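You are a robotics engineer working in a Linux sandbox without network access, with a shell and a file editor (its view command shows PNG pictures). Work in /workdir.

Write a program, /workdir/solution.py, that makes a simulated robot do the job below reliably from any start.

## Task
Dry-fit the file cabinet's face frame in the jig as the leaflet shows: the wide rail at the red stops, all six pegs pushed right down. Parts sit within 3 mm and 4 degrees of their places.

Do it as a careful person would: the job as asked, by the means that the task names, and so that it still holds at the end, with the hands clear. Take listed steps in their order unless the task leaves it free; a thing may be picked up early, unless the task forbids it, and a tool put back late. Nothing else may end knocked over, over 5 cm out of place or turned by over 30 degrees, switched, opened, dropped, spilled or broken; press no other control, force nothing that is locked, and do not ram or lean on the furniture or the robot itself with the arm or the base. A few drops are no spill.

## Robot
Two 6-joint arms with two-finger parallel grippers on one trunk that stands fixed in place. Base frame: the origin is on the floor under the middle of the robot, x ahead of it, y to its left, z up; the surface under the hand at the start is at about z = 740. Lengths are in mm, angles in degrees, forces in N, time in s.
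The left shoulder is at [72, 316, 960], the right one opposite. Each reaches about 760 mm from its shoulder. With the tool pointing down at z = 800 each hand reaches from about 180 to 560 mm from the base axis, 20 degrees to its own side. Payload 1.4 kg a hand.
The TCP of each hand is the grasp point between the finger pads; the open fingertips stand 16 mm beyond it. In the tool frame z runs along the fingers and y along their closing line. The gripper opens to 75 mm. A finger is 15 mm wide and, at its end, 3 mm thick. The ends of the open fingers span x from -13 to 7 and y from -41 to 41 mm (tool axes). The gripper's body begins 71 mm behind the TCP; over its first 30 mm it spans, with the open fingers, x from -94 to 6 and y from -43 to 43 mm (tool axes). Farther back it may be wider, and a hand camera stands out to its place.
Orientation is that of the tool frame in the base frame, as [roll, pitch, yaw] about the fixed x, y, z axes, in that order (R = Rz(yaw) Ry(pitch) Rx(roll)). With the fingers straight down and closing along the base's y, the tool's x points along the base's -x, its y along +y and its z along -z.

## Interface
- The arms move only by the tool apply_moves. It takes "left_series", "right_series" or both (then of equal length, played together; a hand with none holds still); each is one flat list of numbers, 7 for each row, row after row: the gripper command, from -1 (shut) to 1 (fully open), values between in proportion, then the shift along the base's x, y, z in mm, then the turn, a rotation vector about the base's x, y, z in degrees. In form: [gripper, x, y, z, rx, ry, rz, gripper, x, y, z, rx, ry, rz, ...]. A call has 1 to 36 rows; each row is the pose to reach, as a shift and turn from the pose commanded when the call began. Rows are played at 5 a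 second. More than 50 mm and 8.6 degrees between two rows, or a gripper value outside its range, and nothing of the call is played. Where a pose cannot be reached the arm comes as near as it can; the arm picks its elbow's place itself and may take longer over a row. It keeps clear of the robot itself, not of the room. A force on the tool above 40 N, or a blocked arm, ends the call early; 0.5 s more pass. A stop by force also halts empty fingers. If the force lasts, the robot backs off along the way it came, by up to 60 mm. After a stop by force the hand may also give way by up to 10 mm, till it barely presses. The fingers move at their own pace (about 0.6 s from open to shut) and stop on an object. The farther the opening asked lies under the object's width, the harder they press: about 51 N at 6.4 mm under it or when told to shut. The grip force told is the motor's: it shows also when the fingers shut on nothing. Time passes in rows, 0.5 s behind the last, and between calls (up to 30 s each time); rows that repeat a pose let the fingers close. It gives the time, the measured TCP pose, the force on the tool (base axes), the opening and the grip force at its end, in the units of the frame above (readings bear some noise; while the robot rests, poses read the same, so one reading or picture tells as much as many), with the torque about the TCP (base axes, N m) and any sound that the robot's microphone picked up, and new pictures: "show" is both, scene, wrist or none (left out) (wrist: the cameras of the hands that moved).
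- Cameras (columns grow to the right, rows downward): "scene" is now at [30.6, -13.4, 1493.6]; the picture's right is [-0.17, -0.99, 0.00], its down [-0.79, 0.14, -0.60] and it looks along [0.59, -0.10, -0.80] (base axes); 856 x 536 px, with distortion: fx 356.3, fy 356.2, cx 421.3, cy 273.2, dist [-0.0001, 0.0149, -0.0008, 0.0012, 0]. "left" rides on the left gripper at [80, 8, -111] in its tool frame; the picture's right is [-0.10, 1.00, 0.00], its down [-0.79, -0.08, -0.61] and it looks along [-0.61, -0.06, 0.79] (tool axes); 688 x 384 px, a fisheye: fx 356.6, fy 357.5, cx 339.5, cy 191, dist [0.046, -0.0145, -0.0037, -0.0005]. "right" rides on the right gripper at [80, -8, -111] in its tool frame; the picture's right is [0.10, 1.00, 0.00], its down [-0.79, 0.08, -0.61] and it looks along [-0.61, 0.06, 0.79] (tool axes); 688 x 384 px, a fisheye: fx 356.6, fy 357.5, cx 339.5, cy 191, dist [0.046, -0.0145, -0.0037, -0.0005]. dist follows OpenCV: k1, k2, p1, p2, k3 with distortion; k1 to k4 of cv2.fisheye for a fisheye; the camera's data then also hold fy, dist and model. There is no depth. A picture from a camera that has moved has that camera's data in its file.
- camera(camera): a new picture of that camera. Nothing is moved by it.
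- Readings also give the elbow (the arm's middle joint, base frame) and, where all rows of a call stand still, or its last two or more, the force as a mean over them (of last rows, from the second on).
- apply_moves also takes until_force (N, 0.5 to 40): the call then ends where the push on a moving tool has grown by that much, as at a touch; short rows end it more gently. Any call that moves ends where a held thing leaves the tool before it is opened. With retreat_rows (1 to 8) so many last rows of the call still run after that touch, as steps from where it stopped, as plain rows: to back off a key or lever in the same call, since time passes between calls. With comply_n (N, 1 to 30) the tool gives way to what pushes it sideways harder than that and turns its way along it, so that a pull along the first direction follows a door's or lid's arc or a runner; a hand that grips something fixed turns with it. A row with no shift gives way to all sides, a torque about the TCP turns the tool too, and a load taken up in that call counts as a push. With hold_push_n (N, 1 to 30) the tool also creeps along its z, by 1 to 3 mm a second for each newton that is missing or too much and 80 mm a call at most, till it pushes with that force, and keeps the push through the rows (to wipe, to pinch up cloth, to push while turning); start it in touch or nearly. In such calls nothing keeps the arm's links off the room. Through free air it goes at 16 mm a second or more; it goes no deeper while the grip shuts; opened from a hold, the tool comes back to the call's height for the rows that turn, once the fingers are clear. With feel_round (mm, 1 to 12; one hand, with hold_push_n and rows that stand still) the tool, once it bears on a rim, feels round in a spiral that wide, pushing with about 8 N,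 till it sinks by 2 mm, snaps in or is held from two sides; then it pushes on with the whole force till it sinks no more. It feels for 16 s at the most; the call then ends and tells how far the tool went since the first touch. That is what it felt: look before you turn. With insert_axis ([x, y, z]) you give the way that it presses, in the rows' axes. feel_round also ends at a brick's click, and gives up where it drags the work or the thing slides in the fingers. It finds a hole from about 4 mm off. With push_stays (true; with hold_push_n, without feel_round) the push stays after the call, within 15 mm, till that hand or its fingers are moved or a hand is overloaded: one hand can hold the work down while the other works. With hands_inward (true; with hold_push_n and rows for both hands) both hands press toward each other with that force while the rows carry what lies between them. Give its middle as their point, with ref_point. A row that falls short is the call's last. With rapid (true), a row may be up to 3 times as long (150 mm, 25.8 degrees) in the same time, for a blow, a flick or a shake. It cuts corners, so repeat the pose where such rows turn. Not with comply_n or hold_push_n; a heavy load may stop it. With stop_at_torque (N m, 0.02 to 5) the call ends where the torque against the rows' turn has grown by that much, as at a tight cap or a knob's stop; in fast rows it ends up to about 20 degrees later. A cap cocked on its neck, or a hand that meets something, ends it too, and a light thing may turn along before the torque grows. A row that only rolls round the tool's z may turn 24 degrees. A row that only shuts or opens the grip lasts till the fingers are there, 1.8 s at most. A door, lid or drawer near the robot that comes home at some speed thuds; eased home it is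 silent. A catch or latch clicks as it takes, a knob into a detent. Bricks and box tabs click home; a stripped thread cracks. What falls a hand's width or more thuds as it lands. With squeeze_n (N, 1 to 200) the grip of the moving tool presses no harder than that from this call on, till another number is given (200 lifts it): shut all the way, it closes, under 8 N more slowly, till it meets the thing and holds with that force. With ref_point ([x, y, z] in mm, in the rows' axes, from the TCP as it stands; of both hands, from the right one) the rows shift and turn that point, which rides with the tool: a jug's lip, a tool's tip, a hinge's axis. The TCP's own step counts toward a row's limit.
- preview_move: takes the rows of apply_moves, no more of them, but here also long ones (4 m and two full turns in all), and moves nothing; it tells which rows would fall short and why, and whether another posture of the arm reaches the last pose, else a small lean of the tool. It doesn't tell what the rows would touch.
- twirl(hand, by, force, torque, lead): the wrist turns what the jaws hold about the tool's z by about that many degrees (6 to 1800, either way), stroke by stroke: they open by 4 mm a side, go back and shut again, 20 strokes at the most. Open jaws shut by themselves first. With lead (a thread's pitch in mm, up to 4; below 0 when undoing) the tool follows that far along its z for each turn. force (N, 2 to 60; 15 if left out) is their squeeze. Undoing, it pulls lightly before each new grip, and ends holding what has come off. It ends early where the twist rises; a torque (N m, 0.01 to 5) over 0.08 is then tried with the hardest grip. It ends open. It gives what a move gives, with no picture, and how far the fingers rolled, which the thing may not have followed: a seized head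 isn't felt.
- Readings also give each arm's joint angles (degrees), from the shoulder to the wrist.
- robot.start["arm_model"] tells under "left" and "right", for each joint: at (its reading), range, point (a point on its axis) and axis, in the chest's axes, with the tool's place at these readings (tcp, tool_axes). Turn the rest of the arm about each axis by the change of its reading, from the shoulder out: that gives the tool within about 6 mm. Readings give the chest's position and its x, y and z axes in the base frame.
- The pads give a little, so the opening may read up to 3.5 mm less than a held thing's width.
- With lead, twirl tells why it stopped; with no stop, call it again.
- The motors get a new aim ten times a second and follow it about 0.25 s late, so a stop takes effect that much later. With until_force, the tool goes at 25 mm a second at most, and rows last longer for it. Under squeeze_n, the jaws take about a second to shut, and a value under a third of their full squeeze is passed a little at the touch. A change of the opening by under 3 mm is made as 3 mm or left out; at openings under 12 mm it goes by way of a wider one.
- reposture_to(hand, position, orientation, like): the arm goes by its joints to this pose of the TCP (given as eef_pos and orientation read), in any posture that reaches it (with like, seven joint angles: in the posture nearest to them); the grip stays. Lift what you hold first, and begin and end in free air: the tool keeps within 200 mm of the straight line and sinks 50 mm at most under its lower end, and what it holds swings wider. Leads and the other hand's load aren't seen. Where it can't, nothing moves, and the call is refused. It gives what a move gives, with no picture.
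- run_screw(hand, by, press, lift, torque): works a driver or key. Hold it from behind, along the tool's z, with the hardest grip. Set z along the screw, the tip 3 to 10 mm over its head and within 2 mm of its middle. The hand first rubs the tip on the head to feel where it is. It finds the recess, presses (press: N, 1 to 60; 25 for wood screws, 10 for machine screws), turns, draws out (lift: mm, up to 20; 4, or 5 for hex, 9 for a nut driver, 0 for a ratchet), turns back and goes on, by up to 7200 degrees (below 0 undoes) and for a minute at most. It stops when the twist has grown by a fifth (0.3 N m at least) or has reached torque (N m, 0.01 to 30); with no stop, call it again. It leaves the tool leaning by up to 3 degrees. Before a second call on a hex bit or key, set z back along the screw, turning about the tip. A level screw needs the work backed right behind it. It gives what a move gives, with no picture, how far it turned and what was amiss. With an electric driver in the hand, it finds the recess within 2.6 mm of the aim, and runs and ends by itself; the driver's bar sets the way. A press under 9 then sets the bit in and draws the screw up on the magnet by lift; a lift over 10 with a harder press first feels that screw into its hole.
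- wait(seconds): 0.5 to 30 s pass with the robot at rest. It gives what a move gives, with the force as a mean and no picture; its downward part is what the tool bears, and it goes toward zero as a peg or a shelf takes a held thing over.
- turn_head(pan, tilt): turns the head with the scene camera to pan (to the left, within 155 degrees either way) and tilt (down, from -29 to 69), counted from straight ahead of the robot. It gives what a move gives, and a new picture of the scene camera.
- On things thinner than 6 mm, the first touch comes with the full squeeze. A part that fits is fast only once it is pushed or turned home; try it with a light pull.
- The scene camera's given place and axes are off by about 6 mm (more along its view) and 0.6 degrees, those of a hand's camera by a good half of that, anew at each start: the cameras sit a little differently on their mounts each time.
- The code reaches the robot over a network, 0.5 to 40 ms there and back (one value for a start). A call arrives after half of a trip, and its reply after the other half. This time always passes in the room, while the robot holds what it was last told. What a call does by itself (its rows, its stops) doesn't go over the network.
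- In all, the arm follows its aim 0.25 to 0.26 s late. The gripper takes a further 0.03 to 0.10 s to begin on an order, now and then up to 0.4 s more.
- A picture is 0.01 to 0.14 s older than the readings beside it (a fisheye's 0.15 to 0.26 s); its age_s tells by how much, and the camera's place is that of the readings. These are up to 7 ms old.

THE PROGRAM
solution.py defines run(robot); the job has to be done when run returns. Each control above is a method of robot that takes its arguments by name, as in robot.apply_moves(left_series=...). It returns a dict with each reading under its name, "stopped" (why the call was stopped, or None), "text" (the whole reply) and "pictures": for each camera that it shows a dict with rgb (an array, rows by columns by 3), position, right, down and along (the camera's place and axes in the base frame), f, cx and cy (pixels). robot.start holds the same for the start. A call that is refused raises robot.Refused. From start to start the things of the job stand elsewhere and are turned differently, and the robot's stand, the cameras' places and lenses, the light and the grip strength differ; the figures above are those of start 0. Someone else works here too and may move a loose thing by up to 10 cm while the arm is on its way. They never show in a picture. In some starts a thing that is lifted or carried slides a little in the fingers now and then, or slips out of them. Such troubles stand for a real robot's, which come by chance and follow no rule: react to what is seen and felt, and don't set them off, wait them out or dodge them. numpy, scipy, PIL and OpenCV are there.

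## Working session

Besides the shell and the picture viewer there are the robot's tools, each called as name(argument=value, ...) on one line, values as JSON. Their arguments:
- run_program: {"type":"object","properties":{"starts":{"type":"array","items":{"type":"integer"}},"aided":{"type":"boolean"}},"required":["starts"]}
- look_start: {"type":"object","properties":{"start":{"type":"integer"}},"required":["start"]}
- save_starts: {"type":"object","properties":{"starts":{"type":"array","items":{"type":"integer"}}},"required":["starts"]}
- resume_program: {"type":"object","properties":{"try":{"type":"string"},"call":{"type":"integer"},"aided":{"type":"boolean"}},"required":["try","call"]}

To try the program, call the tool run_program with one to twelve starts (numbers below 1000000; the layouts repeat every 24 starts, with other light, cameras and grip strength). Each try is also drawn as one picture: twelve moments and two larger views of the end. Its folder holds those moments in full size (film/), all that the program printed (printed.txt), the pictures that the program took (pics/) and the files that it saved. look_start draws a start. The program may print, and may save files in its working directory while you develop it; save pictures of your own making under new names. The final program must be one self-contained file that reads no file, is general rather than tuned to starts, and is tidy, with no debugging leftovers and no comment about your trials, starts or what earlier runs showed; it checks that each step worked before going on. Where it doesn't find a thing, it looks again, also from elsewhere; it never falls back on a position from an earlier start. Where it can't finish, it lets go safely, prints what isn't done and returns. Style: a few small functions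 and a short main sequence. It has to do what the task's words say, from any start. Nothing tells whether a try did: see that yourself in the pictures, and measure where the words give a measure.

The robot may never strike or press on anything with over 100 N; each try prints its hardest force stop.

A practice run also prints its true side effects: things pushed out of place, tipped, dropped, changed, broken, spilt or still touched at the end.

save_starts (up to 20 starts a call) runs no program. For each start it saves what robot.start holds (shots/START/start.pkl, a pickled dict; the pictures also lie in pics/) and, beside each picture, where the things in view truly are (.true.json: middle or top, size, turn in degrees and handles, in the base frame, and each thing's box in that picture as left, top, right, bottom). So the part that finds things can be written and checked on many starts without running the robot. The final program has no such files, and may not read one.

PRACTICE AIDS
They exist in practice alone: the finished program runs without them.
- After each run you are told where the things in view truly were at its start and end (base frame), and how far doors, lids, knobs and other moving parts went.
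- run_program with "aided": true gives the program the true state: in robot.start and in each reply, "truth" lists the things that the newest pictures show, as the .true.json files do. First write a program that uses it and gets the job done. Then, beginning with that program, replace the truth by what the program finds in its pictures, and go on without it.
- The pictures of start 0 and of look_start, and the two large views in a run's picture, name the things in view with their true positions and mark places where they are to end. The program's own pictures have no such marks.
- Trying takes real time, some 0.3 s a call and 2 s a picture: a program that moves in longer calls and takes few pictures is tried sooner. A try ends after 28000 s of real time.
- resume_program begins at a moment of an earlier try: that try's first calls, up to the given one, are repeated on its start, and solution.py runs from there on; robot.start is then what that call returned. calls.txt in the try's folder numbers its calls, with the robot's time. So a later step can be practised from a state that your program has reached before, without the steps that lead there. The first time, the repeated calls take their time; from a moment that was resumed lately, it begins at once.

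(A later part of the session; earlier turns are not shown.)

```bash
cd /workdir; ls; ls src dev; wc -l src/*; cat solution.py
```

```text
dev
pics
runs
shots
solution.py
src
start0
v
dev:
__pycache__
ba.pkl
ba.py
ba2.py
build.py
cam.py
cams0.pkl
exp.py
final.py
geo.py
kin.py
lib.py
mont.py
sheet.py
snaps
stub.py
wfits.pkl

src:
a_geom.py
b_shapes.py
c_fit.py
d_find.py
e_hand.py
f_bench.py
g_plan.py
h_frame.py
i_skills.py
j_main.py
  117 src/a_geom.py
  183 src/b_shapes.py
  204 src/c_fit.py
  223 src/d_find.py
  130 src/e_hand.py
   88 src/f_bench.py
  166 src/g_plan.py
   59 src/h_frame.py
  244 src/i_skills.py
  125 src/j_main.py
 1539 total
import sys; sys.path.insert(0,'/workdir/dev')
from lib import *
```

```bash
cd /workdir; cat src/a_* src/b_* src/c_*
```

```text
"""Dry-fit the face frame in its jig: two stiles, the wide rail, two narrow rails, six pegs.

The known shapes are fitted to the edges in the pictures. That places the parts, and it tells
where each hand truly is, which the soft joints do not. Lengths in mm, angles in degrees.
"""
import contextlib
import itertools

import cv2
import numpy as np
from scipy.ndimage import gaussian_filter1d
from scipy.optimize import linprog
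from scipy.spatial.transform import Rotation

TABLE = 740.0
SIDE = {"left": 1, "right": -1}
UP = np.array([0.0, 0.0, 1.0])
LIMITS = np.array([(-148, -88, 2, -88, 2, -118), (173, 118, 175, 88, 178, 118)])
REACH = 504.0
inv, norm = np.linalg.inv, np.linalg.norm


class Trouble(Exception):
    """A step did not go as expected."""


# ---------------------------------------------------------------- poses and kinematics

def pose(x=0.0, y=0.0, z=0.0, yaw=0.0, pitch=0.0, roll=0.0):
    """4 x 4 pose(s); the arguments broadcast."""
    x, y, z, *angles = np.broadcast_arrays(x, y, z, roll, pitch, yaw)
    (cr, cp, cy), (sr, sp, sy) = np.cos(np.radians(angles)), np.sin(np.radians(angles))
    rows = [cy * cp, cy * sp * sr - sy * cr, cy * sp * cr + sy * sr, x,
            sy * cp, sy * sp * sr + cy * cr, sy * sp * cr - cy * sr, y,
            -sp, cp * sr, cp * cr, z, 0 * x, 0 * x, 0 * x, 0 * x + 1]
    return np.stack(rows, -1).reshape(x.shape + (4, 4))


def apply(frame, points):
    """Points (n, 3) of a frame, or of a stack of frames, in the outer axes."""
    return np.asarray(points, float) @ np.swapaxes(frame[..., :3, :3], -1, -2) + frame[..., None, :3, 3]


def twist(start, end):
    """Shift and rotation vector that lead from one pose to another."""
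    turn = Rotation.from_matrix(end[..., :3, :3] @ np.swapaxes(start[..., :3, :3], -1, -2))
    return np.concatenate([end[..., :3, 3] - start[..., :3, 3], turn.as_rotvec(degrees=True)], -1)


def twisted(frame, change, pivot=None):
    """Pose(s) shifted, and turned about the pivot (their own origin if none is given)."""
    change = np.asarray(change, float)
    pivot = frame[..., :3, 3] if pivot is None else pivot
    turn = Rotation.from_rotvec(change[..., 3:].reshape(-1, 3), degrees=True).as_matrix().reshape(change.shape[:-1] + (3, 3))
    move = pose(*np.moveaxis(pivot + change[..., :3] - (turn @ pivot[..., None])[..., 0], -1, 0))
    move[..., :3, :3] = turn
    return move @ frame


def raised(frame, height):
    return pose(z=height) @ frame


def in_steps(frames, shift, turn):
    """The poses after the first along straight lines through the frames, at most so far apart."""
    steps = []
    for start, end in itertools.pairwise(frames):
        way = twist(start, end)
        count = int(max(norm(way[:3]) / shift, norm(way[3:]) / turn)) + 1
        steps.append(twisted(start, np.outer(np.arange(1, count + 1) / count, way)))
    return np.concatenate(steps)


def yaw_of(frame):
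    return np.degrees(np.arctan2(frame[..., 1, 0], frame[..., 0, 0]))


def tool_pose(x=0.0, y=0.0, z=0.0, heading=0.0, tilt=0.0):
    """Fingers down and swung by tilt toward the heading, which is where the hand's camera looks."""
    return pose(x, y, z, heading, 180.0 - np.asarray(tilt))


def joint_angles(side, tool):
    """Joint angles (..., 6) of an arm for tool poses, and the stretch from shoulder to wrist."""
    wrist = apply(tool, [[-44, 0, -166.3]])[..., 0, :] - [60, 300 * side, 960]
    bearing = np.arctan2(wrist[..., 1], wrist[..., 0])
    cos, sin = np.cos(bearing)[..., None], np.sin(bearing)[..., None]
    out = cos * tool[..., 0, :3] + sin * tool[..., 1, :3]
    across = cos * tool[..., 1, :3] - sin * tool[..., 0, :3]
    pitch = np.arctan2(out[..., 2], tool[..., 2, 2]) % (2 * np.pi)
    r = np.hypot(wrist[..., 0], wrist[..., 1]) - 20 - 74.05 * np.sin(pitch)
    z = wrist[..., 2] - 74.05 * np.cos(pitch)
    upper, fore, stretch = 264, np.hypot(245, 60), np.hypot(r, z)
    bend = np.arccos((np.clip(stretch, 20, REACH) ** 2 - upper ** 2 - fore ** 2) / (2 * upper * fore))
    shoulder = np.arctan2(r, z) - np.arctan2(fore * np.sin(bend), upper + fore * np.cos(bend))
    elbow = bend + np.arctan2(60, 245)
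    q = [-side * bearing, shoulder, elbow, pitch - shoulder - elbow,
         np.pi / 2 + side * np.arcsin(np.clip(across[..., 2], -1, 1)),
         -side * np.arctan2(across[..., 0], across[..., 1])]
    return np.degrees(np.stack(q, -1)), stretch


def joint_frames(side, q):
    """The frame behind each of the six joints, and that of the TCP."""
    q = np.moveaxis(q, -1, 0)
    links = [pose(60, 300 * side, 960, yaw=-side * q[0]), pose(20, pitch=q[1]), pose(z=264, pitch=q[2]),
             pose(-60, 0, 245, pitch=q[3]), pose(z=74.05, roll=side * (90 - q[4])), pose(yaw=-side * q[5]),
             pose(44, 0, 166.3)]
    return list(itertools.accumulate(links, np.matmul))


def jacobian(side, q):
    """The twist of the tool for one degree of each joint."""
    *frames, tool = joint_frames(side, q)
    axes = [sign * frame[..., :3, k] for frame, sign, k in zip(frames, (-side, 1, 1, 1, -side, -side), (2, 1, 1, 1, 0, 2))]
    shifts = [np.radians(np.cross(axis, tool[..., :3, 3] - frame[..., :3, 3])) for axis, frame in zip(axes, frames)]
    return np.concatenate([np.stack(shifts, -1), np.stack(axes, -1)], -2)


# ---------------------------------------------------------------- shapes

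BOARD, STOP, THICK = 12.5, 7.0, 19.0
LAP = THICK / 2
PEG_RADIUS, PEG_LENGTH, CHAMFER = 6.0, 40.0, 2.0
STILE_X = 181.0
STILE_STEPS = (-245, -233.6, -182.4, 81.2, 120.4, 194.5, 233.7, 245)
RAIL_Y = (208.0, -100.8, -214.1)
HOLDER_X = np.arange(-105.0, 106, 42)


def line(start, end, spacing=6.0):
    """Samples of a straight edge: rows of point, step along it and weight, which is less on long edges."""
    way = np.subtract(end, start)
    count, weight = max(2, round(norm(way) / spacing)), np.sqrt(40 / max(norm(way), 40))
    share = (np.arange(count) + 1.0) / (count + 1)
    return np.c_[start + share[:, None] * way, np.tile([*way / count, weight], (count, 1))]


def ring(x, y, z, radius, start=0.0, span=360.0, count=14):
    """Samples of a level circle or arc."""
    angle = np.radians(start + span * (np.arange(count) + 0.5) / count)
    cos, sin, step = np.cos(angle), np.sin(angle), radius * np.radians(span) / count
    return np.c_[x + radius * cos, y + radius * sin, np.full(count, z), -step * sin, step * cos, np.tile([0, 1], (count, 1))]


def outline(x0, x1, y0, y1, z, spacing=6.0):
    corners = [(x0, y0, z), (x1, y0, z), (x1, y1, z), (x0, y1, z)]
    return [line(corners[k - 1], corners[k], spacing) for k in range(4)]


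class Body:
    """A rigid thing: boxes (x0, x1, y0, y1, z0, z1) that it fills and samples of its edges."""

    def __init__(self, name, boxes, edges, at=None):
        self.name, self.pose, self.last, self.tries, self.quarter = name, at, at, 0, 0
        self.low, self.high = np.array(boxes, float)[:, 0::2], np.array(boxes, float)[:, 1::2]
        self.samples = np.vstack([np.zeros((0, 7)), *edges])
        self.width, self.weight = 2 * self.high[0, 1], 6e-6 * np.prod(self.high.max(0) - self.low.min(0))

    def edges(self, eye):
        return self.samples

    def hides(self, eye, points):
        """Which of the points are hidden from the eye by this body."""
        back = inv(self.pose)
        eye = apply(back, [eye])[0]
        way = apply(back, points) - eye + 1e-9
        first, second = (self.low[:, None] + 0.2 - eye) / way, (self.high[:, None] - 0.2 - eye) / way
        enter, leave = np.minimum(first, second).max(2), np.maximum(first, second).min(2)
        return ((enter < leave) & (enter < 1) & (leave > 0)).any(0)

    def distance(self, points):
        """How far the points (..., 3) are from this body; negative inside."""
        local = (points - self.pose[:3, 3]) @ self.pose[:3, :3]
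        gaps = np.abs(local[..., None, :] - (self.low + self.high) / 2) - (self.high - self.low) / 2
        return (norm(np.maximum(gaps, 0), axis=-1) + np.minimum(gaps.max(-1), 0)).min(-1)

    def lose(self):
        """Forget where it is, but for the place to look first."""
        self.last, self.pose = self.pose, None

    def skin(self):
        """Points along the edges of the box round this body."""
        (x0, y0, z0), (x1, y1, z1) = self.low.min(0), self.high.max(0)
        corners = list(itertools.product((x0, x1), (y0, y1), (z0, z1)))
        return np.vstack([corners, np.vstack(outline(x0, x1, y0, y1, z0, 16) + outline(x0, x1, y0, y1, z1, 40))[:, :3]])


class Bar(Body):
    """A stile or rail. Its origin is under its middle and its z up, whichever side it lies on."""

    def __init__(self, name, boxes, edges):
        super().__init__(name, boxes, edges)
        self.upright = self.low, self.high, self.samples

    def lay(self, quarter):
        """Have it lie rolled by so many quarter turns from the right way up."""
        low, high, samples = self.upright
        self.quarter = quarter % 4
        self.width, height = np.roll([2 * high[0, 1], THICK], quarter)
        frame = pose(z=height / 2, roll=90 * quarter) @ pose(z=-LAP)
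        self.low, self.high = np.sort([apply(frame, low), apply(frame, high)], 0)
        self.samples = np.c_[apply(frame, samples[:, :3]), samples[:, 3:6] @ frame[:3, :3].T, samples[:, 6]]


class Peg(Body):
    """A peg; its origin is its middle, its z its axis."""

    def __init__(self, at):
        half, side = PEG_LENGTH / 2, 0.7 * PEG_RADIUS
        super().__init__("peg", [(-side, side, -side, side, -half, half)], [], at)
        self.width = 2 * PEG_RADIUS

    def edges(self, eye):
        x, y, z = apply(inv(self.pose), [eye])[0]
        half, bearing = PEG_LENGTH / 2, np.degrees(np.arctan2(y, x))
        edges = []
        for sign in (1, -1):
            flank = np.radians(bearing) + sign * np.arccos(min(1, PEG_RADIUS / np.hypot(x, y)))
            u, v = PEG_RADIUS * np.cos(flank), PEG_RADIUS * np.sin(flank)
            edges.append(line((u, v, CHAMFER - half), (u, v, half - CHAMFER), 2.0))
            start = bearing - 63 + 180 * (sign * z > half)
            face, rim = (ring(0, 0, sign * (half - cut), PEG_RADIUS - CHAMFER + cut, start, 126, 9) for cut in (0, CHAMFER))
            outermost = np.abs(face[:, :2] @ (x, y)) / (PEG_RADIUS - CHAMFER) > abs(sign * z - half)
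            edges.append(np.where(outermost[:, None], face, rim) * [1, 1, 1, 2, 2, 2, 1])
        return np.vstack(edges)

    def distance(self, points):
        local = (points - self.pose[:3, 3]) @ self.pose[:3, :3]
        return np.maximum(np.hypot(local[..., 0], local[..., 1]) - PEG_RADIUS, np.abs(local[..., 2]) - PEG_LENGTH / 2)


def make_jig():
    """Origin on the board's top; the red stops are toward +y."""
    boxes = [(-221.3, 221.3, -271.5, 271.5, -BOARD, 0)]
    for sign in (1, -1):
        for x0, x1, spans in ((146, 161, ((123, 166.2), (-178.4, -135.2))), (201, 216, ((123, 166.2), (-178.4, -135.2))),
                              (151.4, 211, ((245.9, 267), (-267, -245.9)))):
            boxes += [(*sorted((sign * x0, sign * x1)), *span, 0, STOP) for span in spans]
    edges = [edge for k, box in enumerate(boxes) for z in box[4:] for edge in outline(*box[:4], z, 5 if k else 10)]
    edges += [ring(x, y, 0, 3.5, count=8) for x in (100, -100) for y in (255.3, -255.3)]
    return Body("jig", boxes, edges)


def make_stile():
    """Its notches face up; the wide one is toward -x."""
    boxes, edges = [(-245, 245, -19, 19, 0, LAP)], outline(-245, 245, -19, 19, 0)
    for k, (x0, x1) in enumerate(itertools.pairwise(STILE_STEPS)):
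        edges += outline(x0, x1, -19, 19, LAP if k % 2 else THICK)
        boxes += [] if k % 2 else [(x0, x1, -19, 19, 0, THICK)]
    return Bar("stile", boxes, edges + [ring(-y, 0, z, 6.2) for y in RAIL_Y for z in (0, LAP)])


def make_rail(name, width):
    """Its laps face down."""
    half, shoulder = width / 2, 161.4
    edges = outline(-200, 200, -half, half, THICK) + outline(-shoulder, shoulder, -half, half, 0)
    for sign in (1, -1):
        edges += outline(sign * shoulder, sign * 200, -half, half, LAP) + [ring(sign * STILE_X, 0, z, 6.15) for z in (LAP, THICK)]
    return Bar(name, [(-200, 200, -half, half, LAP, THICK), (-shoulder, shoulder, -half, half, 0, THICK)], edges)


def make_bars():
    return [make_stile(), make_stile(), make_rail("wide rail", 50), make_rail("narrow rail", 38), make_rail("narrow rail", 38)]


def make_holder():
    """The block that the pegs come in; origin under its middle."""
    edges = outline(-130, 130, -18, 18, 0) + outline(-130, 130, -18, 18, 20)
    return Body("holder", [(-130, 130, -18, 18, 0, 20)], edges + [ring(x, 0, 20, 6.5, count=10) for x in HOLDER_X])


# The plate that the robot's arms stand on.
PLATE = Body("plate", [(-200, 162.6, -432, 432, 795, 860)], [line((162.6, -432, 860), (162.6, 432, 860), 12)]
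             + [line((110, y, 860), (162.6, y, 860)) for y in (432, -432)], pose())


def finger_outlines(opening):
    """Each finger's outline in the tool's axes: up its far inner edge, down its near outer one."""
    corners = np.array([(-62, 0.8, -66), (-35.8, 0.8, -25.5), (-16.1, 0.8, 5.2), (-5.9, 0.8, 16), (6, 0.8, 16),
                        (6, 3, 16), (6.3, 7.6, -12), (6.3, 19.7, -40.5), (6.3, 30, -62), (6.3, 30, -80)])
    return [(corners + [0, opening / 2, 0]) * [1, sign, 1] for sign in (1, -1)]


def make_fingers(opening, at):
    edges = [line(corners[k], corners[k + 1], 2.0) for corners in finger_outlines(opening) for k in (1, 2, 4, 5, 6)]
    return Body("fingers", [(-94, 6, -43, 43, -101, -71)], edges, at)


def gripper_points(opening):
    """Points on the skin of a gripper, its camera and its wrist, in the tool's axes."""
    near = np.array([(6, 3, 16), (6, 8, -12), (6, 20, -40), (6, 30, -62), (6, 30, -80)])
    far = np.array([(-6, 3, 16), (-16, 5, 5), (-55, 20, -40), (-94, 30, -62), (-94, 30, -80)])
    edges = [line(a * [1, thick, 1], b * [1, thick, 1], 4 + 12 * (a[2] < -20))[:, :3] for thick in (0, 1)
             for side in (near, far) for a, b in itertools.pairwise(side)]
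    finger = np.vstack(edges + [near, far, [(x, 0, 16) for x in (-6, 6)]]) + [0, opening / 2, 0]
    rest = outline(-94, 6, -48, 48, -66, 25) + outline(-94, 6, -48, 48, -101, 25) + [line((6, 0, -110), (74, 0, -110), 20)]
    rest += [ring(-44, 0, z, 36, count=10) for z in (-130, -166, -205)]
    camera = list(itertools.product((74, 102), (-22, 0, 22), (-134, -106)))
    return np.vstack([finger, finger * [1, -1, 1], np.vstack(rest)[:, :3], camera])


# ---------------------------------------------------------------- fitting shapes to pictures

class View:
    """A picture with its lens and its pose (x to the right, y down, z along the view)."""

    def __init__(self, picture):
        self.rgb, self.fisheye = picture["rgb"], picture["model"] == "fisheye"
        self.tone = self.rgb.astype(np.float32) + 8
        self.tone /= 2 * np.sqrt(cv2.GaussianBlur(self.tone, (0, 0), 12))
        self.focal, self.centre = np.array([picture["f"], picture["fy"]]), np.array([picture["cx"], picture["cy"]])
        self.lens = np.array(picture["dist"], float)
        self.pose = np.eye(4)
        self.pose[:3, :3] = Rotation.from_matrix(np.c_[picture["right"], picture["down"], picture["along"]]).as_matrix()
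        self.pose[:3, 3] = picture["position"]
        self.clear = np.ones(self.rgb.shape[:2], np.float32)

    def project(self, points):
        """Pixels of points (..., 3); those behind the camera land far outside."""
        x, y, z = np.moveaxis((points - self.pose[:3, 3]) @ self.pose[:3, :3], -1, 0)
        k = self.lens
        if self.fisheye:
            off = np.hypot(x, y) + 1e-9
            angle = np.minimum(np.arctan2(off, z), 1.3)
            scale = angle * np.polyval([*k[3::-1], 1], angle ** 2) / off
            return np.stack([x * scale, y * scale], -1) * self.focal + self.centre
        x, y = x / np.maximum(z, 1), y / np.maximum(z, 1)
        r2 = np.minimum(x * x + y * y, 9)
        scale = np.polyval([k[4], k[1], k[0], 1], r2) + 2 * (k[2] * y + k[3] * x)
        return np.stack([x * scale + k[3] * r2, y * scale + k[2] * r2], -1) * self.focal + self.centre

    def sees(self, points, bodies):
        """Which of the points (n, 3) show in the picture."""
        shown = sample(self.clear, self.project(points)) > 0.99
        for body in bodies:
            shown[shown] = ~body.hides(self.pose[:3, 3], points[shown])
        return shown

    def fill(self, image, corners, value, margin=1):
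        """Fill in an image what a flat shape with these corners covers."""
        border = np.vstack([line(corners[k - 1], corners[k], 3.0) for k in range(len(corners))])[:, :3]
        border = [np.int32(self.project(border).round())]
        cv2.polylines(cv2.fillPoly(image, border, value), border, True, value, margin)

    def paint(self, image, body, value):
        """Fill in an image what the top of a body covers."""
        (x0, y0, _), (x1, y1, z) = body.low.min(0), body.high.max(0)
        self.fill(image, apply(body.pose, [(x0, y0, z), (x1, y0, z), (x1, y1, z), (x0, y1, z)]), value)

    def mask_gripper(self, tool, opening):
        """Leave out of the picture what the hand's own fingers and their rack cover."""
        shapes = [[(7, -70, -65), (7, 70, -65), (7, 70, -130), (7, -70, -130)]]
        for corners in finger_outlines(opening):
            root = corners[-1] * [1, 0, 1] + corners[0] * [0, 1, 0]
            shapes += [[*corners[:5], root], [*corners[4:], root]]
        for shape in shapes:
            self.fill(self.clear, apply(tool, shape), 0, 5)

    def mask_arm(self, hand):
        """Leave out of the scene camera's picture what an arm covers."""
        joints = np.array(joint_frames(hand.side, joint_angles(hand.side, hand.read)[0]))[:6, :3, 3]
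        arm = np.vstack([line(a, b, 15)[:, :3] for a, b in itertools.pairwise(joints[1:])])
        for points, radius in ((arm, 55), (apply(hand.pose, gripper_points(hand.opening)), 5)):
            for point, pixel in zip(points, self.project(points)):
                reach = radius * self.focal[0] / norm(point - self.pose[:3, 3])
                cv2.circle(self.clear, np.int32(pixel).tolist(), round(reach), 0, -1)
        skin = gripper_points(hand.opening)
        for part in (skin[:, 0] < 7) & (skin[:, 2] < -60), (skin[:, 0] > 0) & (skin[:, 2] < -100), \
                (skin[:, 2] > -63) & (skin[:, 1] > 0), (skin[:, 2] > -63) & (skin[:, 1] < 0):
            cv2.fillConvexPoly(self.clear, cv2.convexHull(np.int32(self.project(apply(hand.pose, skin[part])))), 0)


def sample(image, pixels, how=cv2.INTER_LINEAR):
    """An image's values at pixels (..., 2); zero outside."""
    count = pixels.size // 2
    rows = np.resize(pixels.astype(np.float32), (count // 256 + 1, 256, 2))
    values = cv2.remap(image, rows, None, how)
    return values.reshape(-1, *image.shape[2:])[:count].reshape(pixels.shape[:-1] + image.shape[2:])


class Slack:
    """Things that may lie off together: by basis @ x (a twist about the pivot), x unit normal."""

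    def __init__(self, things, basis, pivot=None):
        self.things, self.basis = things, np.array(basis, float)
        self.pivot = things[0].pose[:3, 3].copy() if pivot is None else pivot
        self.x, self.spread = np.zeros(self.basis.shape[1]), np.eye(self.basis.shape[1])

    def step(self, dx):
        self.x = self.x + dx
        for thing in self.things:
            thing.pose = twisted(thing.pose, self.basis @ dx, self.pivot)


def own_slack(thing, sigmas, frame=None):
    """Slack of one thing along and about its own axes, or those of a frame."""
    frame = thing.pose if frame is None else frame
    basis = np.kron(np.eye(2), frame[:3, :3]) * sigmas
    return Slack([thing], basis[:, np.nonzero(sigmas)[0]], frame[:3, 3].copy())


def edge_profiles(view, bodies, others, slacks, reach):
    """For each visible edge sample: the contrast across it up to reach pixels to each side, the
    pixels it moves by for each unknown, its weight, and the number of its body."""
    eye = view.pose[:3, 3]
    local = [body.edges(eye) for body in bodies]
    owner = np.repeat(np.arange(len(bodies)), [len(edges) for edges in local])
    points = np.vstack([apply(body.pose, edges[:, :3]) for body, edges in zip(bodies, local)])
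    steps = np.vstack([edges[:, 3:6] @ body.pose[:3, :3].T for body, edges in zip(bodies, local)])
    shown = view.sees(points, [*bodies, *others])
    points, steps, owner, weight = points[shown], steps[shown], owner[shown], np.vstack(local)[shown, 6]
    pixels = view.project(points)
    rates = (view.project(points[:, None] + 0.01 * np.eye(3)) - pixels[:, None]) * 100
    along = np.einsum("nk,nkp->np", steps, rates)
    length = norm(along, axis=1) + 1e-9
    along /= length[:, None]
    across = along[:, ::-1] * [-1, 1]
    track = pixels[:, None] + across[:, None] * np.arange(-reach - 2, reach + 2.1, 0.5)[:, None]
    tone = sum(sample(view.tone, track + k * along[:, None], cv2.INTER_CUBIC) for k in (-1.3, 0, 1.3)) / 3
    contrast = 2 * norm(gaussian_filter1d(tone, 1.3, 1, order=1), axis=2)
    usable = sample(view.clear, track) > 0.99
    contrast = contrast[:, 4:-4] * (usable[:, :-8] & usable[:, 8:])
    rate, columns = np.einsum("np,nkp->nk", across, rates), [np.zeros((len(points), 0))]
    for slack in slacks:
        sign = np.array([body in slack.things for body in bodies])[owner] - float(view in slack.things)
        columns.append(sign[:, None] * np.c_[rate, np.radians(np.cross(points - slack.pivot, rate))] @ slack.basis)
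    return contrast, np.hstack(columns), weight * np.minimum(1, length / 5), owner


def all_profiles(views, *details):
    return [np.concatenate(part) for part in zip(*(edge_profiles(view, *details) for view in views))]


def nearest_edges(contrast, reach):
    """The offset in pixels of the best edge in each profile, and whether there is one."""
    offsets = np.arange(-reach, reach + 0.1, 0.5)
    peak = (contrast[:, 1:-1] >= contrast[:, :-2]) & (contrast[:, 1:-1] > contrast[:, 2:])
    best = (np.sqrt(contrast) * np.exp(-(offsets / reach) ** 2))[:, 1:-1] * peak
    k = best.argmax(1) + 1
    a, b, c = (contrast[np.arange(len(k)), k + d] for d in (-1, 0, 1))
    return offsets[k] + 0.25 * (a - c) / np.minimum(a - 2 * b + c, -1e-6), (b > 0.18) & peak.any(1)


def take_step(slacks, dx):
    for slack, part in zip(slacks, np.split(dx, np.cumsum([len(s.x) for s in slacks])[:-1])):
        slack.step(part)


def search(views, bodies, others, slacks, scale):
    """Coarse alignment: a cross-entropy search for the step that puts most samples on edges."""
    rng, reach = np.random.default_rng(0), 70
    contrast, rates, weight, _ = all_profiles(views, bodies, others, slacks, reach)
    x = np.concatenate([slack.x for slack in slacks])
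    mean, spread = np.zeros(len(x)), np.eye(len(x)) * scale ** 2
    strength, rows = np.tanh(np.maximum(contrast - 0.1, 0) / 0.4), np.arange(len(weight))
    for _ in range(12):
        blur = np.clip(0.4 * np.sqrt(np.einsum("nk,kl,nl->n", rates, spread, rates).sum() / (len(rows) + 1)), 0.8, 5)
        ridge = gaussian_filter1d(strength, 2 * blur, 1) - gaussian_filter1d(strength, 6 * blur, 1)
        tries = rng.multivariate_normal(mean, spread, 1000)
        index = np.clip(2 * (tries @ rates.T + reach) + 0.5, 0, 4 * reach).astype(int)
        score = ridge[rows, index] @ weight * blur - 0.25 * ((tries + x) ** 2).sum(1)
        best = tries[np.argsort(-score)[:40]]
        mean, spread = best.mean(0), 1.2 * np.atleast_2d(np.cov(best.T)) + 0.05 * spread
    take_step(slacks, mean)


def fit(views, bodies, slacks, coarse=1, others=()):
    """Move what has slack till the bodies' edges agree with the pictures; the others only hide them."""
    for k in range(coarse):
        search(views, bodies, others, slacks, 1 / (1 + k))
    for reach in (5, 4, 3, 3):
        contrast, rates, weight, _ = all_profiles(views, bodies, others, slacks, reach)
        offset, found = nearest_edges(contrast, reach)
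        x = np.concatenate([slack.x for slack in slacks])
        dx = np.zeros(len(x))
        for _ in range(6):
            trust = weight * found / (1 + ((offset - rates @ dx) * 5 / reach) ** 2) ** 2
            spread = inv((rates.T * trust) @ rates + np.eye(len(x)))
            dx = spread @ (rates.T @ (trust * offset) - x)
        take_step(slacks, dx)
    ends = np.cumsum([len(slack.x) for slack in slacks])
    for slack, end in zip(slacks, ends):
        slack.spread = spread[end - len(slack.x):end, end - len(slack.x):end]
    return agreement(views, bodies, others)


def agreement(views, bodies, others=()):
    """For each body: the share of its visible edges that the pictures show, and how much is visible."""
    contrast, _, weight, owner = all_profiles(views, bodies, others, [], 3)
    offset, found = nearest_edges(contrast, 3)
    seen = np.bincount(owner, weight, len(bodies))
    hits = np.bincount(owner, weight * found * (np.abs(offset) < 1), len(bodies))
    return {body: (hit / max(total, 1), total) for body, hit, total in zip(bodies, hits, seen)}


def best_fit(views, body, guesses, others, frame=None):
    """Fit a body from each guess (pose, sigmas); gives the best share and pose. Earlier guesses are favoured."""
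    best = (0, None)
    for body.pose, sigmas in guesses:
        share, amount = fit(views, [body], [own_slack(body, sigmas, frame)], 2, others)[body]
        if share > best[0] + 0.02 and amount > 3:
            best = (share, body.pose)
    return best
```

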